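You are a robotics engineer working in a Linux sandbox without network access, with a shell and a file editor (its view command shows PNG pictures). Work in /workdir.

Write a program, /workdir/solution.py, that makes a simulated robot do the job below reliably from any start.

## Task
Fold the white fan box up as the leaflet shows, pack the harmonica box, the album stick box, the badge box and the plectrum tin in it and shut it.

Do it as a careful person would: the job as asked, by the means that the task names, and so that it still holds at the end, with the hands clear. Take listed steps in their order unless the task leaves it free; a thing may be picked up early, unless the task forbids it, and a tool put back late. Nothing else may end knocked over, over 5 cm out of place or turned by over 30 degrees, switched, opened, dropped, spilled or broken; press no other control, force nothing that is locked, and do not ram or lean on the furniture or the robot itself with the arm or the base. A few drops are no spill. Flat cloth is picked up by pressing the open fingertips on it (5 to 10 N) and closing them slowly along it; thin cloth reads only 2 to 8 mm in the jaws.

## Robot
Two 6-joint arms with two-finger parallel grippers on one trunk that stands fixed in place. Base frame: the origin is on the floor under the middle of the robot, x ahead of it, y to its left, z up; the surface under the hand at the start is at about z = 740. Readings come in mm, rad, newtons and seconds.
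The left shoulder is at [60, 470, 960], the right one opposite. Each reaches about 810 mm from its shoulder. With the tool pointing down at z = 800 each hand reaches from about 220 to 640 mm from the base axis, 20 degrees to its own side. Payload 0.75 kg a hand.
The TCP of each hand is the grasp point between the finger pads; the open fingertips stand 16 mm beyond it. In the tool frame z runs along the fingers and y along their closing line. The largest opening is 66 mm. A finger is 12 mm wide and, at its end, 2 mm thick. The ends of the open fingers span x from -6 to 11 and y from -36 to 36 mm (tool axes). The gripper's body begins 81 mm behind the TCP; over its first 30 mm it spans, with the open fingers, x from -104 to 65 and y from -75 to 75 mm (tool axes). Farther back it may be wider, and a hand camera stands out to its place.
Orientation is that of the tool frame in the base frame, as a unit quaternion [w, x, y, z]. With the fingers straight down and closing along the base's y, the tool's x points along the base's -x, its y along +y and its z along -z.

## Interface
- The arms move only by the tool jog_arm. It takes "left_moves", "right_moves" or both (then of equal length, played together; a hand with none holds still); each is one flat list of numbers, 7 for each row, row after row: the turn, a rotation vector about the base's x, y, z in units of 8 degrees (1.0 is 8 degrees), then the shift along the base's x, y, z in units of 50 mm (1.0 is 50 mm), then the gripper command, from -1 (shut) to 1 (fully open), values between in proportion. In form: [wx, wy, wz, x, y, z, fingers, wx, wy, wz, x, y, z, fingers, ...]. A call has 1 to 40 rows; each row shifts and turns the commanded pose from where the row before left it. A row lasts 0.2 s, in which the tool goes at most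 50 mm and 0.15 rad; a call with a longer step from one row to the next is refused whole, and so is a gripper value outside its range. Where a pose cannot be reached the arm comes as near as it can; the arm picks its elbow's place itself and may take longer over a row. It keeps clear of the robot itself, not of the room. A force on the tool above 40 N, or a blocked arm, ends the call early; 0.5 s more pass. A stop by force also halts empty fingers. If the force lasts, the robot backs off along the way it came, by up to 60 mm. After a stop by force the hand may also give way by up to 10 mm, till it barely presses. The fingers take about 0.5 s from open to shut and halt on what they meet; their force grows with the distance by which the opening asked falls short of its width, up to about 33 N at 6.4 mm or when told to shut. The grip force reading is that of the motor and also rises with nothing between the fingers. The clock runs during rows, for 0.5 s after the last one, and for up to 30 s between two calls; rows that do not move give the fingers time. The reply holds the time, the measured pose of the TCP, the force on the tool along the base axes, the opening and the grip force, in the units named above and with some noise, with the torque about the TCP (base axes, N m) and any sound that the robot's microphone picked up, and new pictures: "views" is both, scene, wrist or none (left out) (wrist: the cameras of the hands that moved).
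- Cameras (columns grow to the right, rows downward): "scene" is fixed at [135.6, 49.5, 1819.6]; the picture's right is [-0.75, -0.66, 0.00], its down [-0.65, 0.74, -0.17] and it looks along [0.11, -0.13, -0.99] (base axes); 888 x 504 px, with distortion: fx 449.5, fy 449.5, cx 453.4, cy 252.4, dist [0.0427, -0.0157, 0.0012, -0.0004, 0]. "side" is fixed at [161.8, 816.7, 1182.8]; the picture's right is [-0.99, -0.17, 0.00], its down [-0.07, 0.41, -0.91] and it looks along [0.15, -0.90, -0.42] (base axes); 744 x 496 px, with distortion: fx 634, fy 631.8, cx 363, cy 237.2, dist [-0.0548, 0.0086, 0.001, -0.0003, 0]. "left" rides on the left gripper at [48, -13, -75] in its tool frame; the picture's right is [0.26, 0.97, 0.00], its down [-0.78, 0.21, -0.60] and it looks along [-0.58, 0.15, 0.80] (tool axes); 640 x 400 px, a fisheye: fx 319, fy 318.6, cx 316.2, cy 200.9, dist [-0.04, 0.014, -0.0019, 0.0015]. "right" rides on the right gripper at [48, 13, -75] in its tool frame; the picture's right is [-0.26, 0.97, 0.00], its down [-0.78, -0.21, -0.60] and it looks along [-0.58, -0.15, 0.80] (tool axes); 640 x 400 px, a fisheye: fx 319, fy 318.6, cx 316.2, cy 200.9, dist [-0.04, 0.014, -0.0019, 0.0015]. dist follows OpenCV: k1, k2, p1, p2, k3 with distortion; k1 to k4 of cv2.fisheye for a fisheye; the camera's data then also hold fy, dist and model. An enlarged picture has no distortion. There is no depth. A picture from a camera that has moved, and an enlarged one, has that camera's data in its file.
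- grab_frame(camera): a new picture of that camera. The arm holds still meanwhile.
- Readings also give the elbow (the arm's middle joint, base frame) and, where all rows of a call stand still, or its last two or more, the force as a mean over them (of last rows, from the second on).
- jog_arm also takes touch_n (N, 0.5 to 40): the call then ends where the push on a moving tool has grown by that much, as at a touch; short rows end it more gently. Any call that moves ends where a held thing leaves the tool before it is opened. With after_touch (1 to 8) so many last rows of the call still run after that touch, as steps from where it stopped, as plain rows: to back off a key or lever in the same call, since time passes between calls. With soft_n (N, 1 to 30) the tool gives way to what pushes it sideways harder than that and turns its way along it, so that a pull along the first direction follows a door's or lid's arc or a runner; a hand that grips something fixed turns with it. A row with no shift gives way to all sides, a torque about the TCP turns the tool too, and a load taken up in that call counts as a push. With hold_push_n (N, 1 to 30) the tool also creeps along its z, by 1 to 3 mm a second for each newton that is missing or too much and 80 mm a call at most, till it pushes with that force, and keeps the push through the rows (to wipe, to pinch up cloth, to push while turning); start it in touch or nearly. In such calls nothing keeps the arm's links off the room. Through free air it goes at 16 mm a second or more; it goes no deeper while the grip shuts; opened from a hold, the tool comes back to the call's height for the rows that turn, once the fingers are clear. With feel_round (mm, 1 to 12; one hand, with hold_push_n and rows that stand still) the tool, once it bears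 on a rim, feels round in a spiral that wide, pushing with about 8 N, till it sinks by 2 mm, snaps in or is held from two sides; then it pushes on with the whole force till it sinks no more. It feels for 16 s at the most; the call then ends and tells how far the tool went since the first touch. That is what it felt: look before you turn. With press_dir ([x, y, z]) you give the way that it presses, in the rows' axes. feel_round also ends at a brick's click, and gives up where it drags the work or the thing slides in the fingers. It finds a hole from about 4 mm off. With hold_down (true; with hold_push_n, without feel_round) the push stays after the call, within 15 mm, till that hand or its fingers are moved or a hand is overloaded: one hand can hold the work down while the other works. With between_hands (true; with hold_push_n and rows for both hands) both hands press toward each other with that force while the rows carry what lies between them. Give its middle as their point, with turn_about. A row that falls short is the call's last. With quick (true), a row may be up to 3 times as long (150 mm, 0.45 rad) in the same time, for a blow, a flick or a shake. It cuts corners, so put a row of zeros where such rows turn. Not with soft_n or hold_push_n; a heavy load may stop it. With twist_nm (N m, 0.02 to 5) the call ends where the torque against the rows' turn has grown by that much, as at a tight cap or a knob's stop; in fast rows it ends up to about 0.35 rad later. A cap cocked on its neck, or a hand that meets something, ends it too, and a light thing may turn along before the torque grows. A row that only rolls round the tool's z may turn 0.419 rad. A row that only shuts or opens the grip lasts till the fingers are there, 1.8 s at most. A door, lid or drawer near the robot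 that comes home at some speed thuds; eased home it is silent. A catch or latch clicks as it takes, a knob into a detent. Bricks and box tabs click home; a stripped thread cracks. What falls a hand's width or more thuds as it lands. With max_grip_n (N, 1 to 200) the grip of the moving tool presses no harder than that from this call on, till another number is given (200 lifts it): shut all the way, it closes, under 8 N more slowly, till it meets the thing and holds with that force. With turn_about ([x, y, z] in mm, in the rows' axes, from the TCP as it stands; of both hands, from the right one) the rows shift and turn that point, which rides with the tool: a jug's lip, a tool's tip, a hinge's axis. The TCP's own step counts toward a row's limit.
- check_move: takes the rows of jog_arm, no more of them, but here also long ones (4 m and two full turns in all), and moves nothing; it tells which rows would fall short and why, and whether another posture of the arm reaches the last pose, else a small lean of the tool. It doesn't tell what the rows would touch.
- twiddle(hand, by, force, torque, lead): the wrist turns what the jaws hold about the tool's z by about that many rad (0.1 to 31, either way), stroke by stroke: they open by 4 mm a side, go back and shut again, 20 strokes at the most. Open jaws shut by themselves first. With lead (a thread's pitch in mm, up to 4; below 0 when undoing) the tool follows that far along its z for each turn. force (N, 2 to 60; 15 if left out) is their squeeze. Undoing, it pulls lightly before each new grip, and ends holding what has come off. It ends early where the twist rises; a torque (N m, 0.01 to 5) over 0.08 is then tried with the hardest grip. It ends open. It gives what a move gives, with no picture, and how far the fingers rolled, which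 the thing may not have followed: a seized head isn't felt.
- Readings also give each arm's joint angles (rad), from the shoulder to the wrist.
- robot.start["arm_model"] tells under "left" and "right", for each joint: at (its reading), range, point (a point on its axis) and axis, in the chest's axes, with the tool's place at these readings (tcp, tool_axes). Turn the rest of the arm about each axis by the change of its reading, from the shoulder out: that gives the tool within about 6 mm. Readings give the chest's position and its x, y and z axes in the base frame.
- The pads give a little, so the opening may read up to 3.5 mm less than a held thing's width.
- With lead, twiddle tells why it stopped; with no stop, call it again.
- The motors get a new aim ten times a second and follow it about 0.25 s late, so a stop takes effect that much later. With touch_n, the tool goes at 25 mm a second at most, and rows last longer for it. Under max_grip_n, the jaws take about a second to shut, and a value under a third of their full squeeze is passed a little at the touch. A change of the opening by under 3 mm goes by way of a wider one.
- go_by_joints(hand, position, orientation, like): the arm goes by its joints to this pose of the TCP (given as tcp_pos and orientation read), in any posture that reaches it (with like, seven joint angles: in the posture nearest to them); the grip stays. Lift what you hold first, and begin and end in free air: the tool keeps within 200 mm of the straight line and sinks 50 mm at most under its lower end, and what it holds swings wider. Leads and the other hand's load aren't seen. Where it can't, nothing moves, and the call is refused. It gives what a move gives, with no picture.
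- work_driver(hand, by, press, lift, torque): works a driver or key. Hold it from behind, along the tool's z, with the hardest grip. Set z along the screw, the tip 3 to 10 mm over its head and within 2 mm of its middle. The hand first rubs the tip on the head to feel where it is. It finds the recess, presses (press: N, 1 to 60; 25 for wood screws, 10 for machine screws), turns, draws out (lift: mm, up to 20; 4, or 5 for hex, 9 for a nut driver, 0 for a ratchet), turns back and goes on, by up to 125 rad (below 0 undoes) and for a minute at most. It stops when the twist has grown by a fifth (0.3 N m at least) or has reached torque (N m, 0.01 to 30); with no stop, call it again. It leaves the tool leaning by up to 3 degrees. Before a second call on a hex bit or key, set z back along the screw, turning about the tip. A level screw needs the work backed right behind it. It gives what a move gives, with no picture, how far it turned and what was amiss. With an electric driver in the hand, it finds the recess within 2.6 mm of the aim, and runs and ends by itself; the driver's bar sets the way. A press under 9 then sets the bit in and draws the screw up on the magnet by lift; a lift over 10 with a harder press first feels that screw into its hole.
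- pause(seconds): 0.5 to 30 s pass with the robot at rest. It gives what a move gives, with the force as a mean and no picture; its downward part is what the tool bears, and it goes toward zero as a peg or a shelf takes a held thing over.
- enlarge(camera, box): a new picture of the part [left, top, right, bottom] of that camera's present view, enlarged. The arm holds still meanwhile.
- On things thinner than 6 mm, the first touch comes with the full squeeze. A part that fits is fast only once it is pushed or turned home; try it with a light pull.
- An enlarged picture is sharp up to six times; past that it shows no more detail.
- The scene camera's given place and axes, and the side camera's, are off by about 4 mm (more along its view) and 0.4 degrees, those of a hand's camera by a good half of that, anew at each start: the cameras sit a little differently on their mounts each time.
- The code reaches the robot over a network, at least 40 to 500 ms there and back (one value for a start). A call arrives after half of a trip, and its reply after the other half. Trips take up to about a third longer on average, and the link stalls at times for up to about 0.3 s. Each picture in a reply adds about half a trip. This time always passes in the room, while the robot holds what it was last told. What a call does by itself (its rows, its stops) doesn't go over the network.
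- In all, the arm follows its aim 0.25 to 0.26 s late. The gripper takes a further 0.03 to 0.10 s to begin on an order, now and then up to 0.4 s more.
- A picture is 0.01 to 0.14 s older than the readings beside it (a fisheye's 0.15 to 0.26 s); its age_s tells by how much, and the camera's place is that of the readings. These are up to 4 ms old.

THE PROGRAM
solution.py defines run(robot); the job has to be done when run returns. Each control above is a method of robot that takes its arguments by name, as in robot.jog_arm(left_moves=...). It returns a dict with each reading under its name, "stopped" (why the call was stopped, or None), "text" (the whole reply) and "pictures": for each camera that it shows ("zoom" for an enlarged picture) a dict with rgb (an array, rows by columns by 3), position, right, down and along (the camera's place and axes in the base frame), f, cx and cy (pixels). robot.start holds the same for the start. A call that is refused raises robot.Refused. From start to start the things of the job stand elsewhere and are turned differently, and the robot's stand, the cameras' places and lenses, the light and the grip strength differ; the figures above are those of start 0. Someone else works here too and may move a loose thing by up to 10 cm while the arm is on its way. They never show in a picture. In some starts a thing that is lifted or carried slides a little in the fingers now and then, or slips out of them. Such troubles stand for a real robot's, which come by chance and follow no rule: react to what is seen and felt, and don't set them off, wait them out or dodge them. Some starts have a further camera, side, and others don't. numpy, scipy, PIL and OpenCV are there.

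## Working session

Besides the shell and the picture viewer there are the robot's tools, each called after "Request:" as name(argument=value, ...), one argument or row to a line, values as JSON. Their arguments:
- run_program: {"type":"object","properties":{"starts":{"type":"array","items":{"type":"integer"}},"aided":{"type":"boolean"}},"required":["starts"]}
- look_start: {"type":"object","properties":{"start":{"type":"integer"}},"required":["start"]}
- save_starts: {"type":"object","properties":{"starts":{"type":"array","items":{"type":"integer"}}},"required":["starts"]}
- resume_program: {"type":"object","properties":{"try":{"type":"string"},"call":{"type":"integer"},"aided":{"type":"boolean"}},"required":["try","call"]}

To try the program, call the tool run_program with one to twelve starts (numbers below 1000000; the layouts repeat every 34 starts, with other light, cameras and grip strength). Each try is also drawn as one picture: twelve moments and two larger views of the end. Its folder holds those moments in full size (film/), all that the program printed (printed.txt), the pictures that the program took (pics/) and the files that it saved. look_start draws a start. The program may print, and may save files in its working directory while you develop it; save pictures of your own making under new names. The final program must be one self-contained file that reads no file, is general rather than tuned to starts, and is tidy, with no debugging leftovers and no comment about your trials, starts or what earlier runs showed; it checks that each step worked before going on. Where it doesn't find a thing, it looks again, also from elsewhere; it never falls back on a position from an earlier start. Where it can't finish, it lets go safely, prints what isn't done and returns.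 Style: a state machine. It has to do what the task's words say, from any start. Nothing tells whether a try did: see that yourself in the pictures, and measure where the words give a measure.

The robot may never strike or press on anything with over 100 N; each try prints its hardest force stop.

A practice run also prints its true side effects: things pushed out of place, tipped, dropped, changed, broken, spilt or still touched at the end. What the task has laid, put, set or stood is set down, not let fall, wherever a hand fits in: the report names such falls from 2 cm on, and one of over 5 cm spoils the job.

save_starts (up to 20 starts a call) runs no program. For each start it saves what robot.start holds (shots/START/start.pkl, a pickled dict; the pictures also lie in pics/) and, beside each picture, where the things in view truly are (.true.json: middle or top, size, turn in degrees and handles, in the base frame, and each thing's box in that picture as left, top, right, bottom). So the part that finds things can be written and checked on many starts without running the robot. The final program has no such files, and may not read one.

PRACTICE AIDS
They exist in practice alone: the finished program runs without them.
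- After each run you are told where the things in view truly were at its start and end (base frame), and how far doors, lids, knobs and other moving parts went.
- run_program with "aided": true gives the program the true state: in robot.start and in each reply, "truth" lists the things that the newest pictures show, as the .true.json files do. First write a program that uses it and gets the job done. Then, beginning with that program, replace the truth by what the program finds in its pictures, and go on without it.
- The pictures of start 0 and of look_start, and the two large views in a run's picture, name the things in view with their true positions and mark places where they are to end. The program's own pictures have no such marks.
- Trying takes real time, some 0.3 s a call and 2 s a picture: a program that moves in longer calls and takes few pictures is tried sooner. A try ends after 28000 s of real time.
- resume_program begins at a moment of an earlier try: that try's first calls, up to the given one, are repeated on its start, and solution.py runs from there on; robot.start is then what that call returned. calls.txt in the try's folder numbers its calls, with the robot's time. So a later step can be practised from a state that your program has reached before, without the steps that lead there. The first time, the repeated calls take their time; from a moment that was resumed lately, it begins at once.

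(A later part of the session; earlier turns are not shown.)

Request:
run_program(
  starts=[0,8,16,5],
  aided=true,
)

```text
start 0: the program ran to its end; ended at 412 s after 269 calls; force stops 0; side effects: none; picture: runs/056_start0/film.png
truly, at the start (base frame, mm): white fan box middle [412.0, -129.0, 750.0], turned 0.0 degrees; harmonica box middle [359.0, 318.0, 760.0], turned 108.0 degrees; white fan box inside top [412.0, -127.0, 752.0], turned 0.0 degrees; album stick box middle [311.0, -363.0, 758.0], turned -176.0 degrees; badge box middle [394.0, -443.0, 758.0], turned -158.0 degrees; plectrum tin middle [282.0, 212.0, 758.0], turned -55.0 degrees; white fan box left lid wing middle [308.0, 64.0, 750.0], turned to 0.0 degrees (shut 90.0, open 0.0); white fan box lid middle [412.0, 61.0, 750.0], turned to 0.0 degrees (shut 90.0, open 0.0); white fan box left back ear middle [298.0, -32.0, 750.0], turned to 0.0 degrees (shut 90.0, open 0.0); white fan box back wall middle [412.0, -31.0, 750.0], turned to -0.0 degrees (shut 90.0, open 0.0); packing project board middle [397.0, -70.0, 744.0], turned -90.0 degrees; white fan box lid flap middle [412.0, 148.0, 750.0], turned to 0.0 degrees (shut 90.0, open 0.0); white fan box left side middle [297.0, -129.0, 750.0], turned to 0.0 degrees (shut 90.0, open 0.0); white fan box right lid wing middle [516.0, 64.0, 750.0], turned to 0.0 degrees (shut 90.0, open 0.0); white fan box right back ear middle [526.0, -32.0, 750.0], turned to 0.0 degrees (shut 90.0, open 0.0); white fan box right side middle [527.0, -129.0, 750.0], turned to 0.0 degrees (shut 90.0, open 0.0)
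truly, at the end (base frame, mm): white fan box middle [413.0, -84.0, 750.0], turned 5.0 degrees; harmonica box middle [531.0, 262.0, 760.0], turned 90.0 degrees; white fan box inside top [413.0, -82.0, 752.0], turned 5.0 degrees; album stick box middle [311.0, -363.0, 758.0], turned -176.0 degrees; badge box middle [394.0, -443.0, 758.0], turned -158.0 degrees; plectrum tin middle [282.0, 212.0, 758.0], turned -55.0 degrees; white fan box wall top middle [418.0, -152.0, 802.0], turned to 81.5 degrees (shut 90.0, open 0.0); white fan box inner wall middle [418.0, -148.0, 777.0], turned to 97.6 degrees (shut 90.0, open 0.0); white fan box front wall middle [418.0, -155.0, 776.0], turned to 89.5 degrees (shut 90.0, open 0.0); white fan box right front ear middle [478.0, -147.0, 777.0], turned to 89.6 degrees (shut 90.0, open 0.0); white fan box left front ear middle [358.0, -157.0, 777.0], turned to 89.6 degrees (shut 90.0, open 0.0); white fan box right side middle [502.0, -77.0, 776.0], turned to 88.8 degrees (shut 90.0, open 0.0); packing project board middle [397.0, -70.0, 744.0], turned -90.0 degrees; white fan box left side middle [324.0, -91.0, 776.0], turned to 88.8 degrees (shut 90.0, open 0.0); white fan box right back ear middle [472.0, 6.0, 776.0], turned to 54.2 degrees (shut 90.0, open 0.0); white fan box left back ear middle [339.0, -3.0, 776.0], turned to 50.4 degrees (shut 90.0, open 0.0)
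truly, parts that move: white fan box left lid wing turns from 90 (shut) to 0 (open) degrees: 0 at the start, 0 to 0.1 on the way, 0.1 at the end; white fan box lid turns from 90 (shut) to 0 (open) degrees: 0 at the start, -0.2 to 0 on the way, -0 at the end; white fan box left back ear turns from 90 (shut) to 0 (open) degrees: 0 at the start, -0.8 to 56.9 on the way, 50.4 at the end; white fan box back wall turns from 90 (shut) to 0 (open) degrees: -0 at the start, -0.3 to 0.2 on the way, 0 at the end; white fan box lid flap turns from 90 (shut) to 0 (open) degrees: 0 at the start, 0 to 0 on the way, 0 at the end; white fan box left side turns from 90 (shut) to 0 (open) degrees: 0 at the start, 0 to 90.1 on the way, 88.8 at the end; white fan box right lid wing turns from 90 (shut) to 0 (open) degrees: 0 at the start, 0 to 0 on the way, 0 at the end; white fan box right back ear turns from 90 (shut) to 0 (open) degrees: 0 at the start, -0.4 to 60.4 on the way, 54.2 at the end
roll: a hand fell short of its aim
while letting go: go_by_joints was refused: it found no way there; nothing moved

start 8: the program ran to its end; ended at 372 s after 248 calls; force stops 0; side effects: fan box roll is still touched; fan box inner is still touched; fan box left side is still touched; picture: runs/056_start8/film.png
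truly, at the start (base frame, mm): white fan box middle [512.0, -179.0, 750.0], turned 0.0 degrees; harmonica box middle [522.0, 289.0, 758.0], turned 171.0 degrees; white fan box inside top [512.0, -177.0, 752.0], turned 0.0 degrees; album stick box middle [380.0, -358.0, 758.0], turned -97.0 degrees; badge box middle [624.0, -425.0, 758.0], turned 52.0 degrees; plectrum tin middle [510.0, 194.0, 758.0], turned -61.0 degrees; white fan box left front ear middle [397.0, -276.0, 750.0], turned to -0.0 degrees (shut 90.0, open 0.0); white fan box inner wall middle [512.0, -333.0, 750.0], turned to 0.0 degrees (shut 90.0, open 0.0); white fan box wall top middle [512.0, -305.0, 750.0], turned to -0.0 degrees (shut 90.0, open 0.0); white fan box front wall middle [512.0, -276.0, 750.0], turned to -0.0 degrees (shut 90.0, open 0.0); white fan box left side middle [397.0, -179.0, 750.0], turned to 0.0 degrees (shut 90.0, open 0.0); white fan box left lid wing middle [408.0, 14.0, 750.0], turned to 0.0 degrees (shut 90.0, open 0.0); white fan box right front ear middle [626.0, -276.0, 750.0], turned to -0.0 degrees (shut 90.0, open 0.0); white fan box left back ear middle [397.0, -82.0, 750.0], turned to 0.0 degrees (shut 90.0, open 0.0); packing project board middle [497.0, -120.0, 744.0], turned -90.0 degrees; white fan box lid flap middle [512.0, 98.0, 750.0], turned to 0.0 degrees (shut 90.0, open 0.0)
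truly, at the end (base frame, mm): white fan box middle [398.0, -71.0, 750.0], turned 5.0 degrees; harmonica box middle [522.0, 290.0, 757.0], turned 172.0 degrees; white fan box inside top [398.0, -69.0, 752.0], turned 5.0 degrees; album stick box middle [380.0, -358.0, 758.0], turned -97.0 degrees; badge box middle [624.0, -425.0, 758.0], turned 52.0 degrees; plectrum tin middle [641.0, 213.0, 758.0], turned -157.0 degrees; white fan box left side middle [308.0, -79.0, 776.0], turned to 86.4 degrees (shut 90.0, open 0.0); white fan box wall top middle [404.0, -139.0, 804.0], turned to 51.7 degrees (shut 90.0, open 0.0); white fan box inner wall middle [401.0, -111.0, 804.0], turned to 41.4 degrees (shut 90.0, open 0.0); white fan box front wall middle [404.0, -142.0, 776.0], turned to 90.8 degrees (shut 90.0, open 0.0); white fan box left back ear middle [325.0, 6.0, 777.0], turned to 59.2 degrees (shut 90.0, open 0.0); white fan box right front ear middle [469.0, -119.0, 779.0], turned to 119.5 degrees (shut 90.0, open 0.0); white fan box left front ear middle [342.0, -141.0, 778.0], turned to 97.2 degrees (shut 90.0, open 0.0); white fan box right side middle [489.0, -63.0, 776.0], turned to 83.7 degrees (shut 90.0, open 0.0); packing project board middle [497.0, -120.0, 744.0], turned -90.0 degrees; white fan box back wall middle [390.0, 26.0, 751.0], turned to 0.1 degrees (shut 90.0, open 0.0)
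truly, parts that move: white fan box left front ear turns from 90 (shut) to 0 (open) degrees: -0 at the start, -1.2 to 144.3 on the way, 97.2 at the end; white fan box inner wall turns from 90 (shut) to 0 (open) degrees: 0 at the start, -0.4 to 73.4 on the way, 41.4 at the end; white fan box wall top turns from 90 (shut) to 0 (open) degrees: -0 at the start, -0 to 95 on the way, 51.7 at the end; white fan box front wall turns from 90 (shut) to 0 (open) degrees: -0 at the start, -0 to 94.2 on the way, 90.8 at the end; white fan box left side turns from 90 (shut) to 0 (open) degrees: 0 at the start, 0 to 90 on the way, 86.4 at the end; white fan box left lid wing turns from 90 (shut) to 0 (open) degrees: 0 at the start, 0 to 0.1 on the way, 0.1 at the end; white fan box right front ear turns from 90 (shut) to 0 (open) degrees: -0 at the start, -1 to 125.5 on the way, 119.5 at the end; white fan box left back ear turns from 90 (shut) to 0 (open) degrees: 0 at the start, -6.1 to 60.1 on the way, 59.2 at the end
roll: a hand fell short of its aim
fault roll stopped in row 1 (left hand): the held thing left the tool; the commanded pose is now the measured one

start 16: the program ran to its end; ended at 362 s after 258 calls; force stops 0; side effects: fan box front is still touched; fan box inner is still touched; fan box left side is still touched; picture: runs/056_start16/film.png
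truly, at the start (base frame, mm): white fan box middle [352.0, -26.0, 750.0], turned 0.0 degrees; harmonica box middle [426.0, 330.0, 760.0], turned -152.0 degrees; white fan box inside top [352.0, -24.0, 752.0], turned 0.0 degrees; album stick box middle [465.0, -314.0, 758.0], turned -162.0 degrees; badge box middle [217.0, -307.0, 758.0], turned 101.0 degrees; plectrum tin middle [314.0, 319.0, 758.0], turned 42.0 degrees; white fan box inner wall middle [352.0, -181.0, 750.0], turned to -0.0 degrees (shut 90.0, open 0.0); white fan box wall top middle [352.0, -152.0, 750.0], turned to -0.0 degrees (shut 90.0, open 0.0); white fan box left back ear middle [237.0, 70.0, 750.0], turned to 0.0 degrees (shut 90.0, open 0.0); white fan box front wall middle [352.0, -123.0, 750.0], turned to -0.0 degrees (shut 90.0, open 0.0); white fan box left lid wing middle [248.0, 166.0, 750.0], turned to 0.0 degrees (shut 90.0, open 0.0); white fan box left front ear middle [237.0, -124.0, 750.0], turned to -0.0 degrees (shut 90.0, open 0.0); white fan box back wall middle [352.0, 71.0, 750.0], turned to -0.0 degrees (shut 90.0, open 0.0); white fan box lid middle [351.0, 163.0, 750.0], turned to 0.0 degrees (shut 90.0, open 0.0); packing project board middle [337.0, 33.0, 744.0], turned -90.0 degrees; white fan box left side middle [237.0, -26.0, 750.0], turned to 0.0 degrees (shut 90.0, open 0.0)
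truly, at the end (base frame, mm): white fan box middle [384.0, -57.0, 750.0], turned 4.0 degrees; harmonica box middle [442.0, 373.0, 760.0], turned -135.0 degrees; white fan box inside top [384.0, -55.0, 752.0], turned 4.0 degrees; album stick box middle [465.0, -314.0, 758.0], turned -162.0 degrees; badge box middle [217.0, -307.0, 758.0], turned 101.0 degrees; plectrum tin middle [314.0, 319.0, 758.0], turned 42.0 degrees; white fan box inner wall middle [388.0, -110.0, 779.0], turned to 54.9 degrees (shut 90.0, open 0.0); white fan box front wall middle [390.0, -129.0, 776.0], turned to 88.5 degrees (shut 90.0, open 0.0); white fan box wall top middle [390.0, -126.0, 801.0], turned to 95.7 degrees (shut 90.0, open 0.0); white fan box left side middle [296.0, -64.0, 776.0], turned to 89.9 degrees (shut 90.0, open 0.0); white fan box left front ear middle [330.0, -130.0, 776.0], turned to 89.5 degrees (shut 90.0, open 0.0); white fan box right front ear middle [449.0, -120.0, 776.0], turned to 89.5 degrees (shut 90.0, open 0.0); white fan box left back ear middle [313.0, 22.0, 776.0], turned to 57.2 degrees (shut 90.0, open 0.0); packing project board middle [336.0, 33.0, 744.0], turned -90.0 degrees; white fan box right side middle [473.0, -50.0, 776.0], turned to 89.9 degrees (shut 90.0, open 0.0); white fan box back wall middle [377.0, 40.0, 750.0], turned to 0.0 degrees (shut 90.0, open 0.0)
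truly, parts that move: white fan box inner wall turns from 90 (shut) to 0 (open) degrees: -0 at the start, -0.6 to 58.4 on the way, 54.9 at the end; white fan box wall top turns from 90 (shut) to 0 (open) degrees: -0 at the start, -0 to 96.6 on the way, 95.7 at the end; white fan box left back ear turns from 90 (shut) to 0 (open) degrees: 0 at the start, -0.7 to 58.1 on the way, 57.2 at the end; white fan box front wall turns from 90 (shut) to 0 (open) degrees: -0 at the start, -0.1 to 90.7 on the way, 88.5 at the end; white fan box left lid wing turns from 90 (shut) to 0 (open) degrees: 0 at the start, 0 to 0.1 on the way, 0.1 at the end; white fan box left front ear turns from 90 (shut) to 0 (open) degrees: -0 at the start, -0.7 to 109.4 on the way, 89.5 at the end; white fan box back wall turns from 90 (shut) to 0 (open) degrees: -0 at the start, -0 to 0.2 on the way, 0 at the end; white fan box lid turns from 90 (shut) to 0 (open) degrees: 0 at the start, -0.2 to 0 on the way, -0.2 at the end
roll: the inner wall is not down against the front wall
fault roll stopped in row 1 (right hand): the held thing left the tool; the commanded pose is now the measured one

start 5: the program ran to its end; ended at 316 s after 226 calls; force stops 1, the hardest at 40 N; side effects: fan box front is still touched; fan box inner is still touched; fan box left side is still touched; picture: runs/056_start5/film.png
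truly, at the start (base frame, mm): white fan box middle [362.0, -79.0, 750.0], turned 0.0 degrees; harmonica box middle [460.0, 323.0, 760.0], turned 176.0 degrees; white fan box inside top [362.0, -77.0, 752.0], turned 0.0 degrees; album stick box middle [418.0, -374.0, 758.0], turned -84.0 degrees; badge box middle [479.0, -387.0, 758.0], turned -78.0 degrees; plectrum tin middle [297.0, 362.0, 758.0], turned -168.0 degrees; white fan box wall top middle [362.0, -205.0, 750.0], turned to -0.0 degrees (shut 90.0, open 0.0); white fan box front wall middle [362.0, -176.0, 750.0], turned to -0.0 degrees (shut 90.0, open 0.0); white fan box inner wall middle [362.0, -233.0, 750.0], turned to -0.0 degrees (shut 90.0, open 0.0); white fan box right front ear middle [477.0, -176.0, 750.0], turned to -0.0 degrees (shut 90.0, open 0.0); white fan box right side middle [477.0, -79.0, 750.0], turned to 0.0 degrees (shut 90.0, open 0.0); white fan box left front ear middle [247.0, -176.0, 750.0], turned to -0.0 degrees (shut 90.0, open 0.0); box leaflet middle [633.0, -77.0, 873.0], turned -94.0 degrees; packing project board middle [347.0, -20.0, 744.0], turned -90.0 degrees; white fan box left side middle [247.0, -79.0, 750.0], turned to 0.0 degrees (shut 90.0, open 0.0); white fan box left lid wing middle [258.0, 114.0, 750.0], turned to 0.0 degrees (shut 90.0, open 0.0)
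truly, at the end (base frame, mm): white fan box middle [391.0, -65.0, 750.0], turned 2.0 degrees; harmonica box middle [460.0, 323.0, 760.0], turned 176.0 degrees; white fan box inside top [391.0, -63.0, 752.0], turned 2.0 degrees; album stick box middle [418.0, -374.0, 758.0], turned -84.0 degrees; badge box middle [479.0, -387.0, 758.0], turned -78.0 degrees; plectrum tin middle [297.0, 362.0, 758.0], turned -168.0 degrees; white fan box inner wall middle [393.0, -117.0, 778.0], turned to 53.9 degrees (shut 90.0, open 0.0); white fan box front wall middle [394.0, -136.0, 776.0], turned to 90.4 degrees (shut 90.0, open 0.0); white fan box wall top middle [394.0, -132.0, 801.0], turned to 97.3 degrees (shut 90.0, open 0.0); white fan box left side middle [302.0, -68.0, 776.0], turned to 90.2 degrees (shut 90.0, open 0.0); white fan box left front ear middle [334.0, -135.0, 776.0], turned to 89.9 degrees (shut 90.0, open 0.0); packing project board middle [346.0, -20.0, 744.0], turned -90.0 degrees; white fan box right front ear middle [453.0, -131.0, 776.0], turned to 89.9 degrees (shut 90.0, open 0.0); white fan box left back ear middle [322.0, 16.0, 776.0], turned to 56.5 degrees (shut 90.0, open 0.0); white fan box right side middle [480.0, -61.0, 776.0], turned to 90.6 degrees (shut 90.0, open 0.0); white fan box back wall middle [387.0, 32.0, 750.0], turned to 0.0 degrees (shut 90.0, open 0.0)
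truly, parts that move: white fan box wall top turns from 90 (shut) to 0 (open) degrees: -0 at the start, -0 to 98.5 on the way, 97.3 at the end; white fan box front wall turns from 90 (shut) to 0 (open) degrees: -0 at the start, -0 to 90.8 on the way, 90.4 at the end; white fan box inner wall turns from 90 (shut) to 0 (open) degrees: -0 at the start, -0.6 to 55.2 on the way, 53.9 at the end; white fan box right front ear turns from 90 (shut) to 0 (open) degrees: -0 at the start, -0.4 to 125.4 on the way, 89.9 at the end; white fan box right side turns from 90 (shut) to 0 (open) degrees: 0 at the start, 0 to 91.6 on the way, 90.6 at the end; white fan box left front ear turns from 90 (shut) to 0 (open) degrees: -0 at the start, -1 to 112.7 on the way, 89.9 at the end; white fan box left side turns from 90 (shut) to 0 (open) degrees: 0 at the start, 0 to 90.2 on the way, 90.2 at the end; white fan box left lid wing turns from 90 (shut) to 0 (open) degrees: 0 at the start, 0 to 0 on the way, 0 at the end
roll: stopped in row 5 (right hand): the force on the tool passed its limit at 40 N (the readings are from after the stop) (hand on the other arm); the commanded pose is now the measured one
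fault roll stopped in row 1 (right hand): the held thing left the tool; the commanded pose is now the measured one
```

```bash
cd /workdir; for s in 0 16; do echo S$s; sed -n '/=== roll/,$p' runs/056_start$s/log.txt | sed 's/ rbe=[0-9]* \| lbe=[0-9]*/ /g; s/ g [0-9.]*$//' | cut -c1-165 | head -75; done
```

```text
S0
=== roll [142] 262s
[143] 264s bring:877 l [ 3.1 37.1  8. ] err [-6.2 -3.   1.3] F [ 3.1 -3.6 28.7] w 29.6
[144] look [ 404.7 -100.3] 0.1 s-=57 s+=56 fe+=61 fe-=60 be+=62 be-=44 front=36 top=35 241/0.85 240/0.85 cpu 0.4
      true [408.0, -98.0, 750.0] 1.0 t0 lbe=57 rs=57 ls=57 fw=34 rfe=61 lfe=59
[145] 267s bring:877 l [ 5.4 39.2  8.2] err [-6.1 -4.2  1.5] F [ 4.3 -6.4 23.4] w 29.6
[146] look [407.3 -98.5] 0.2 s-=57 s+=56 fe+=61 fe-=60 be+=61 be-=44 front=35 top=35 241/0.86 241/0.85 cpu 0.3
      true [411.0, -96.0, 750.0] 1.0 t0 lbe=57 rs=57 ls=57 fw=34 rfe=61 lfe=59
[147] 273s roll_front:1007 r [  -1.5 -166.    54.7] err [-1.5 -0.5 -0.3] F [-0.3 -0.5  1.6] w 43.4
      true [411.0, -95.0, 750.0] 1.0 t0 wt=38 lbe=57 fw=34 rs=57 ls=57 lfe=59
[150] 276s roll_front:1008 r [   2.7 -106.9   59.4] err [ 2.7 -1.4  0.4] F [-2.2 -2.5  3.1] w 43.4
      true [411.0, -95.0, 750.0] 1.0 t0 iw=2 wt=59 fw=52 rfe=68  lfe=68 rs=57
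[153] 278s roll_front:1008 r [  3.3 -81.3  59.2] err [ 3.3 -1.3  0.2] F [-3.9 -2.7  3.3] w 43.4
      true [411.0, -95.0, 750.0] 1.0 t0 wt=64 iw=3 fw=69 rfe=90 lfe=90  rs=58
[156] 280s roll_front:1008 r [  4.1 -61.7  54.9] err [ 4.1 -0.7  0.9] F [-1.8 -2.7  3.5] w 49.4
      true [411.0, -95.0, 750.0] 1.0 t0 wt=63 iw=4 fw=84 rfe=109 lfe=109  rs=60
[159] 286s clamp_side:996 l [108.1  22.8  17.3] err [-2.9 -2.2 -0.9] F [-4.3  4.8  0.5] w 55.9
      true [411.0, -91.0, 750.0] 1.0 t0 wt=63 iw=4 rs=60 fw=82 rfe=106 lfe=106 ls=61
[161] 288s clamp_side:998 l [100.   27.7  14.8] err [6.7 2.7 1.9] F [ 6.8 -5.2 -1.3] w 15.0
      true [416.0, -85.0, 750.0] -2.0 t0 wt=65 iw=4 rs=85 fw=77 rfe=88 lfe=99 ls=61
[163] 292s unclamp_side:1001 l [104.3  25.7  92.6] err [ 0.4  0.7 -0.4] F [ 0.6 -0.8 -1. ] w 62.4
      true [416.0, -84.0, 750.0] -2.0 t0 wt=65 iw=4 fw=77 rfe=86 rs=78 lfe=99 ls=61
[165] 296s clamp_side:996 l [-109.7   24.5   19. ] err [ 1.4 -0.5  0.7] F [ 1.9 -0.7  2. ] w 56.3
      true [416.0, -84.0, 750.0] -2.0 t0 wt=65 ls=61 iw=4 fw=77  rfe=86 lfe=99 rs=78
[167] 298s clamp_side:998 l [-98.4  21.7  12.9] err [-5.2 -3.3 -0.1] F [-3.5  3.5  1.7] w 15.5
      true [407.0, -76.0, 750.0] 3.0 t0 ls=85 wt=66 iw=4 fw=72  rfe=83 lfe=87 rs=74
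[169] look [403.5 -78.8] 2.1 s-=85 s+=74 fe+=86 fe-=90 be+=61 be-=44 front=71 top=68 205/0.86 205/0.86 cpu 0.4
      true [407.0, -76.0, 750.0] 3.0 t0 ls=85 wt=66 iw=4 fw=72  rfe=83 lfe=87 rs=74
[170] 302s roll_front:1014 r [  6.  -55.6  50.3] err [ 6.  -2.1  1.3] F [-1.5 -2.5  2.8] w 54.7
      true [408.0, -73.0, 750.0] 3.0 t0 wt=68 ls=86 iw=5 fw=88 rfe=112 lfe=92  rs=77
[173] 304s roll_front:1014 r [  6.4 -50.2  47.1] err [ 6.4 -0.2  5.1] F [-1.6 -3.7  6.8] w 53.7
      true [408.0, -70.0, 750.0] 3.0 t0 wt=75 ls=87 iw=9 fw=91 rfe=119 lfe=96  rs=84
[176] 305s roll_front:1014 r [  6.8 -47.7  44.5] err [ 6.8  3.8 12.5] F [-6.5 -6.5 18.5] w 46.3
      true [408.0, -70.0, 750.0] 3.0 t0 ls=89 wt=84 iw=13 fw=91 rfe=117 lfe=96  rs=92
[179] 307s roll_front:1014 r [  7.9 -45.4  48.5] err [ 7.9 11.1 23.5] F [-8.8 -5.6 26.3] w 39.1
      true [409.0, -70.0, 750.0] 3.0 t0 ls=89 wt=83 iw=15 fw=91 rfe=116 lfe=94  rs=92
  STOP None ['right hand out of reach, approached as far as the arm can: row 1 (row 1: the arm would meet the other arm; short by 3.0 mm and 0.052 rad)']
[182] 309s roll_front:1014 r [  8.2 -45.3  48.8] err [0. 0. 0.] F [-5.6 -6.1 26.4] w 38.6
FAULT a hand fell short of its aim
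[183] 311s recover:1412 l [-92.9   5.6  12.1] err [-0.7 -0.4  0.1] F [-3.7  1.6  0.4] w 29.5
[185] 315s recover:1412 r [  4.6 -51.3  27.7] err [ -3.6  -5.9 -21.1] F [1.1 2.5 4.7] w 49.9
REFUSED go_by_joints it found no way there; nothing moved
[186] 316s recover:1412 l [-87.   22.   29.1] err [-0.1  2.4 -2.8] F [ 3.2 -3.9 -1.9] w 43.4
[188] 320s recover:1412 r [  4.4 -51.   27.5] err [  2.8   0.9 -25. ] F [0.  0.3 1.2] w 63.7
[190] 323s retire:832 l [-80.7  37.1 168.3] err [ 0.3  1.2 -1.7] F [ 0.5  0.1 -2.2] w 43.4
[192] 327s retire:832 r [  0.5 -52.2 169.2] err [-0.9 -0.6 -0.8] F [ 0.3  0.2 -1.1] w 63.7
=== roll [193] 328s
[194] look [403.7 -76.5] 2.9 s-=67 s+=65 fe+=72 fe-=76 be+=60 be-=47 front=79 top=46 258/0.76 260/0.76 cpu 0.4
      true [407.0, -74.0, 750.0] 3.0 t0 lfe=70 ls=67 iw=17 wt=56  fw=50
[195] 334s hold:859 l [ 0.9 36.3 13.8] err [ 0.9  1.3 -1.9] F [-2.1  2.6  1.5] w 30.7
[196] 336s hold:860 l [-0.2 34.8  8.2] err [-0.2 -0.2  1.5] F [ 4.5 -6.5 24.4] w 30.7
[197] look [403.8 -76.5] 2.9 s-=67 s+=65 fe+=76 fe-=73 be+=60 be-=46 front=79 top=46 224/0.78 227/0.79 cpu 0.4
      true [407.0, -74.0, 750.0] 3.0 t0 lbe=56 rs=66 ls=67 fw=50 iw=17 lfe=70
[198] 339s bring:877 l [ 5.7 12.   8.5] err [0.5 2.  1.8] F [ 1.5 -1.6 25.2] w 30.7
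[199] look [409.9 -98.4] 2.1 s-=67 s+=64 fe+=71 fe-=68 be+=60 be-=47 front=73 top=60 224/0.79 225/0.79 cpu 0.4
      true [414.0, -96.0, 750.0] 3.0 t0 lbe=56 rs=65 ls=67 fw=48 iw=17 rfe=67
[200] 345s roll_front:1007 r [  -1.2 -165.7   55.2] err [-1.2 -0.2  0.2] F [0.5 0.4 0.7] w 43.3
      true [414.0, -96.0, 750.0] 3.0 t0 wt=55 iw=17  fw=48 rs=65 ls=67 lfe=68
[203] 348s roll_front:1008 r [   1.6 -104.8   59. ] err [1.6 0.7 0. ] F [-2.2 -2.1  2.2] w 43.3
      true [414.0, -96.0, 750.0] 3.0 t0 iw=17 wt=56 fw=48 lbe=56 rfe=67 lfe=68 rs=65
[206] 350s roll_front:1008 r [  2.9 -80.9  59. ] err [ 2.9 -0.9 -0. ] F [-3.  -2.5  1.6] w 43.3
      true [414.0, -96.0, 750.0] 3.0 t0 wt=58 iw=17 fw=66 rfe=85 lfe=84 lbe=56 rs=65
[209] 352s roll_front:1008 r [  3.4 -61.2  54.5] err [ 3.4 -0.2  0.5] F [-2.  -3.3  3.2] w 49.6
      true [414.0, -96.0, 750.0] 3.0 t0 wt=57 iw=17 fw=81 rfe=105 lfe=104 lbe=56 rs=66
[212] 357s clamp_side:996 l [108.7  25.1  17.1] err [-2.3  0.1 -1.2] F [-3.8  4.6  1.3] w 56.6
      true [414.0, -95.0, 750.0] 3.0 t0 wt=57 iw=17 rs=66 fw=80 rfe=105 lfe=104 ls=67
[214] 360s clamp_side:998 l [98.1 26.7 14.1] err [4.9 1.7 1.1] F [ 6.1 -4.3 -1.1] w 14.9
      true [417.0, -91.0, 750.0] 1.0 t0 wt=58 iw=18 rs=85 fw=77 rfe=88 lfe=100 ls=67
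[216] 364s unclamp_side:1001 l [102.9  25.   91.1] err [-1.   0.  -1.9] F [ 0.6 -0.3 -1.8] w 62.0
      true [417.0, -91.0, 750.0] 1.0 t0 wt=58 iw=18 fw=77 rfe=86 lfe=100 rs=79 ls=67
[218] 368s clamp_side:996 l [-110.6   24.    18. ] err [ 0.5 -1.  -0.2] F [-0.3  0.1  0.1] w 55.5
      true [417.0, -90.0, 750.0] 1.0 t0 wt=58 iw=18 ls=67 fw=77  rfe=86 lfe=100 rs=79
[220] 371s clamp_side:998 l [-99.6  21.7  14.8] err [-6.4 -3.3  1.9] F [-3.8  3.3  0.9] w 15.0
      true [409.0, -85.0, 750.0] 5.0 t0 wt=59 iw=19 ls=85 fw=73  rfe=85 lfe=87 rs=77
[222] look [404.9 -87.5] 4.5 s-=85 s+=76 fe+=90 fe-=90 be+=55 be-=47 front=73 top=64 180/0.80 180/0.80 cpu 0.4
      true [409.0, -85.0, 750.0] 5.0 t0 wt=59 iw=19 ls=85 fw=73  rfe=85 lfe=87 rs=77
S16
=== roll [146] 251s
[147] 257s roll_front:1007 r [  -0.2 -165.3   54.8] err [-0.2  0.2 -0.2] F [-1.5 -0.3  1.3] w 42.6
      true [384.0, -76.0, 750.0] 3.0 t0 wt=38 lbe=58 fw=36 rs=57 ls=57 rfe=61
[150] 259s roll_front:1008 r [   0.7 -106.1   60.2] err [ 0.7 -0.6  1.2] F [-1.4 -3.1  2.4] w 42.5
      true [384.0, -76.0, 750.0] 3.0 t0 iw=2 wt=59 fw=54 rfe=70  lfe=70 rs=57
[153] 261s roll_front:1008 r [  1.  -80.3  59.1] err [ 1.  -0.3  0.1] F [-2.3 -3.1  2.1] w 42.5
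      true [384.0, -76.0, 750.0] 3.0 t0 wt=64 iw=3 fw=71 rfe=91 lfe=91  rs=57
[156] 263s roll_front:1008 r [  1.6 -62.9  54.9] err [ 1.6 -1.9  0.9] F [-2.3 -3.1  2.8] w 49.4
      true [384.0, -76.0, 750.0] 3.0 t0 wt=62 iw=3 fw=84 rfe=110 lfe=109  rs=60
[159] 267s clamp_side:996 l [108.5  22.8  17.1] err [-2.6 -2.2 -1.2] F [-3.7  2.7  1.6] w 56.1
      true [385.0, -72.0, 750.0] 3.0 t0 wt=63 iw=3 rs=60 fw=82 rfe=106 lfe=106 ls=60
[161] 270s clamp_side:998 l [97.  23.5 16.5] err [ 3.8 -1.5  3.6] F [ 4.4 -2.5 -0.4] w 15.7
      true [389.0, -67.0, 750.0] 0.0 t0 wt=64 iw=4 rs=86 fw=78 rfe=88 lfe=101 ls=60
[163] 273s unclamp_side:1001 l [103.6  24.   95.7] err [-0.3 -1.   2.7] F [ 3.5 -2.5 -1.8] w 61.6
      true [389.0, -67.0, 750.0] 0.0 t0 wt=64 iw=4 fw=78 rfe=87 lfe=101 rs=79 ls=60
[165] 277s clamp_side:996 l [-110.6   25.5   18.7] err [0.4 0.5 0.5] F [0.8 0.9 1.3] w 55.9
      true [389.0, -66.0, 750.0] 0.0 t0 wt=64 ls=60 iw=4 fw=78  rfe=87 lfe=100 rs=79
[167] 280s clamp_side:998 l [-97.3  22.4  13.7] err [-4.  -2.6  0.7] F [-3.5  3.1  2. ] w 14.8
      true [380.0, -58.0, 750.0] 5.0 t0 wt=66 ls=87 iw=4 fw=72  rfe=84 lfe=88 rs=75
[169] look [385.4 -64.6] 4.3 s+=75 s-=88 fe+=87 fe-=90 be+=61 be-=62 front=72 top=69 253/0.94 254/0.94 cpu 0.4
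      true [380.0, -58.0, 750.0] 5.0 t0 wt=66 ls=87 iw=4 fw=72  rfe=84 lfe=88 rs=75
[170] 282s roll_front:1014 r [  4.1 -54.9  50.6] err [ 4.1 -1.4  1.6] F [-1.8 -2.3  3.2] w 54.8
      true [381.0, -53.0, 750.0] 5.0 t0 wt=69 ls=86 iw=5 fw=87  lfe=90 rfe=110 rs=76
[173] 284s roll_front:1014 r [  4.6 -50.5  47.2] err [ 4.6 -0.5  5.2] F [-2.3 -3.6  7. ] w 53.9
      true [381.0, -52.0, 750.0] 5.0 t0 wt=74 ls=87 iw=9 fw=91 rfe=119 lfe=96  rs=83
[176] 286s roll_front:1014 r [  4.5 -48.3  44. ] err [ 4.5  3.2 12. ] F [-4.1 -7.2 17.2] w 47.0
      true [381.0, -52.0, 750.0] 5.0 t0 wt=86 ls=89 iw=10 fw=91 rfe=118 lfe=95  rs=92
[179] 287s roll_front:1014 r [  5.2 -45.8  48.2] err [ 5.2 10.7 23.2] F [-7.6 -6.6 24.1] w 39.9
      true [381.0, -52.0, 750.0] 5.0 t0 ls=89 wt=85 iw=13 fw=91 rfe=118  lfe=94 rs=92
[182] 289s roll_front:1014 r [  5.6 -46.   49.6] err [ 5.6 16.  30.1] F [-6.3 -6.1 27.6] w 39.4
      true [381.0, -52.0, 750.0] 5.0 t0 ls=88 wt=82 iw=17 fw=91 rfe=117  lfe=94 rs=92
[185] 290s roll_front:1014 r [  5.8 -46.2  49.5] err [ 5.8 19.3 32. ] F [-6.7 -5.8 29.8] w 39.3
      true [381.0, -52.0, 750.0] 5.0 t0 ls=88 wt=80 iw=20 fw=90 rfe=116  lfe=93 rs=92
[188] 292s roll_front:1014 r [  6.3 -48.1  48.7] err [ 6.3 19.4 31.7] F [-0.7  4.5 23.4] w 35.5
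      true [382.0, -52.0, 750.0] 5.0 t0 ls=88 wt=78 iw=23 fw=90 rfe=115  lfe=93 rs=92
[191] 293s roll_front:1017 r [  6.2 -48.5  48.8] err [ 6.2 19.  28.8] F [-0.3  4.6 18.2] w 34.7
      true [382.0, -52.0, 750.0] 5.0 t0 ls=88 wt=78 iw=24 fw=90 rfe=114  lfe=93 rs=92
[194] 295s roll_front:1017 r [  6.5 -49.1  48.4] err [ 6.5 18.4 28.4] F [-0.8  5.1 33. ] w 33.6
      true [382.0, -52.0, 750.0] 5.0 t0 ls=88 wt=76 iw=29 fw=90 rfe=112  lfe=92 rs=92
[197] 297s roll_front:1019 r [  6.3 -50.1  48.3] err [ 6.3 17.4 28.3] F [-5.7 -2.2 17.8] w 32.9
      true [382.0, -52.0, 750.0] 5.0 t0 ls=88 wt=73 iw=34 fw=90 rfe=110  lfe=92 rs=92
[200] 298s roll_front:1019 r [  6.4 -51.   48.4] err [ 6.4 15.  24.4] F [-0.9 -0.2 11. ] w 31.5
      true [382.0, -52.0, 750.0] 6.0 t0 ls=88 wt=72 iw=37 fw=90 rfe=109  lfe=92 rs=92
[203] 300s roll_front:1019 r [  1.8 -68.   69.8] err [ 1.8 -2.  -0.2] F [ 0.  -1.1 -0.9] w 27.5
      true [381.0, -56.0, 750.0] 5.0 t0 ls=87 iw=20 wt=59 fw=76  rfe=86 lfe=88 rs=79
[206] 303s unclamp_side:1001 l [-105.    24.1   93.1] err [-1.  -0.9  0. ] F [ 0.1 -0.5 -1.1] w 61.5
      true [383.0, -51.0, 750.0] 4.0 t0 iw=20 wt=57 fw=73 ls=76 rfe=84 lfe=84  rs=76
FAULT the inner wall is not down against the front wall
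[208] 304s recover:1412 l [-104.2   24.3   93.7] err [-0.3 -0.7  0.7] F [ 0.5  0.6 -1.7] w 65.7
[210] 307s recover:1412 r [  2.7 -65.6  73.5] err [2.7 0.4 3.5] F [ 1.  -1.2 -1.3] w 41.6
[212] 309s retire:832 l [-98.1  40.2 167.1] err [ 0.7  1.5 -2.9] F [-1.1 -0.2 -1.4] w 65.7
[214] 312s retire:832 r [ -1.1 -65.2 168.3] err [-1.1  0.4 -1.7] F [ 0.1 -0.3 -0.8] w 41.3
=== roll [215] 314s
[216] look [386.3 -40.4] 2.1 s+=65 s-=67 fe+=68 fe-=70 be+=60 be-=62 front=47 top=45 inner=20 244/0.79 224/0.67 cpu 0.4
      true [381.0, -34.0, 750.0] 3.0 t0 lfe=70 ls=67  iw=17 wt=47 fw=50
[217] 319s hold:859 l [ 2.2 36.  15.8] err [2.2 1.  0.1] F [-2.2  1.9  1. ] w 29.6
[218] 321s hold:860 l [ 3.6 35.9  9.2] err [3.6 0.9 2.5] F [ 3.  -3.5 27.4] w 29.8
[219] look [386.2 -41.2] 2.1 s+=64 s-=67 fe+=68 fe-=69 be+=61 be-=62 front=52 top=55 inner=29 170/0.77 171/0.78 cpu 0.4
      true [381.0, -35.0, 750.0] 3.0 t0 lbe=58 rs=65 ls=67 fw=50 rfe=68 lfe=70
[220] 324s bring:877 l [ 9.  -2.7  9. ] err [0.8 2.8 2.3] F [-0.1  1.4 30. ] w 29.7
[221] look [391.7 -80.3] 0.9 s+=63 s-=66 fe+=66 fe-=66 be+=61 be-=62 front=56 top=58 inner=30 188/0.76 188/0.76 cpu 0.4
      true [387.0, -74.0, 750.0] 2.0 t0 lbe=57 rs=65 ls=66 fw=47 rfe=66 lfe=67
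[222] 330s roll_front:1007 r [  -2.2 -166.    55.6] err [-2.2 -0.5  0.6] F [-2.8  0.   0.9] w 42.4
      true [387.0, -74.0, 750.0] 2.0 t0 wt=47 iw=17 lbe=57 fw=47 rs=65 ls=66 lfe=67
[225] 333s roll_front:1008 r [   1.7 -105.7   59. ] err [ 1.7 -0.2  0. ] F [-1.  -1.3  1.1] w 42.4
      true [387.0, -74.0, 750.0] 2.0 t0 iw=17 wt=51 fw=52 rfe=68  lfe=69 rs=63
[228] 334s roll_front:1008 r [  2.  -80.7  58.8] err [ 2.  -0.7 -0.2] F [-1.7 -2.2  2.2] w 42.4
      true [387.0, -74.0, 750.0] 2.0 t0 wt=54 iw=17 fw=70 rfe=87 lfe=87  rs=63
[231] 336s roll_front:1008 r [  2.2 -60.9  53.9] err [ 2.2  0.1 -0.1] F [-1.4 -2.6  4. ] w 49.5
      true [387.0, -74.0, 750.0] 2.0 t0 wt=52 iw=18 fw=85 rfe=109 lfe=108  rs=65
[234] 341s clamp_side:996 l [107.9  24.1  17.5] err [-3.2 -0.9 -0.8] F [-3.9  3.7  1.8] w 55.4
      true [387.0, -73.0, 750.0] 2.0 t0 wt=52 iw=18 rs=65 fw=85 rfe=109 lfe=108 ls=66
[236] 344s clamp_side:998 l [97.  26.7 12.8] err [ 3.7  1.7 -0.2] F [ 5.7 -4.6 -0.6] w 14.9
      true [392.0, -67.0, 750.0] -1.0 t0 wt=54 iw=19 rs=88 fw=80 rfe=89 lfe=102 ls=66
[238] 347s unclamp_side:1001 l [103.1  26.5  91.2] err [-0.8  1.5 -1.8] F [ 0.4  0.1 -1.7] w 62.0
```

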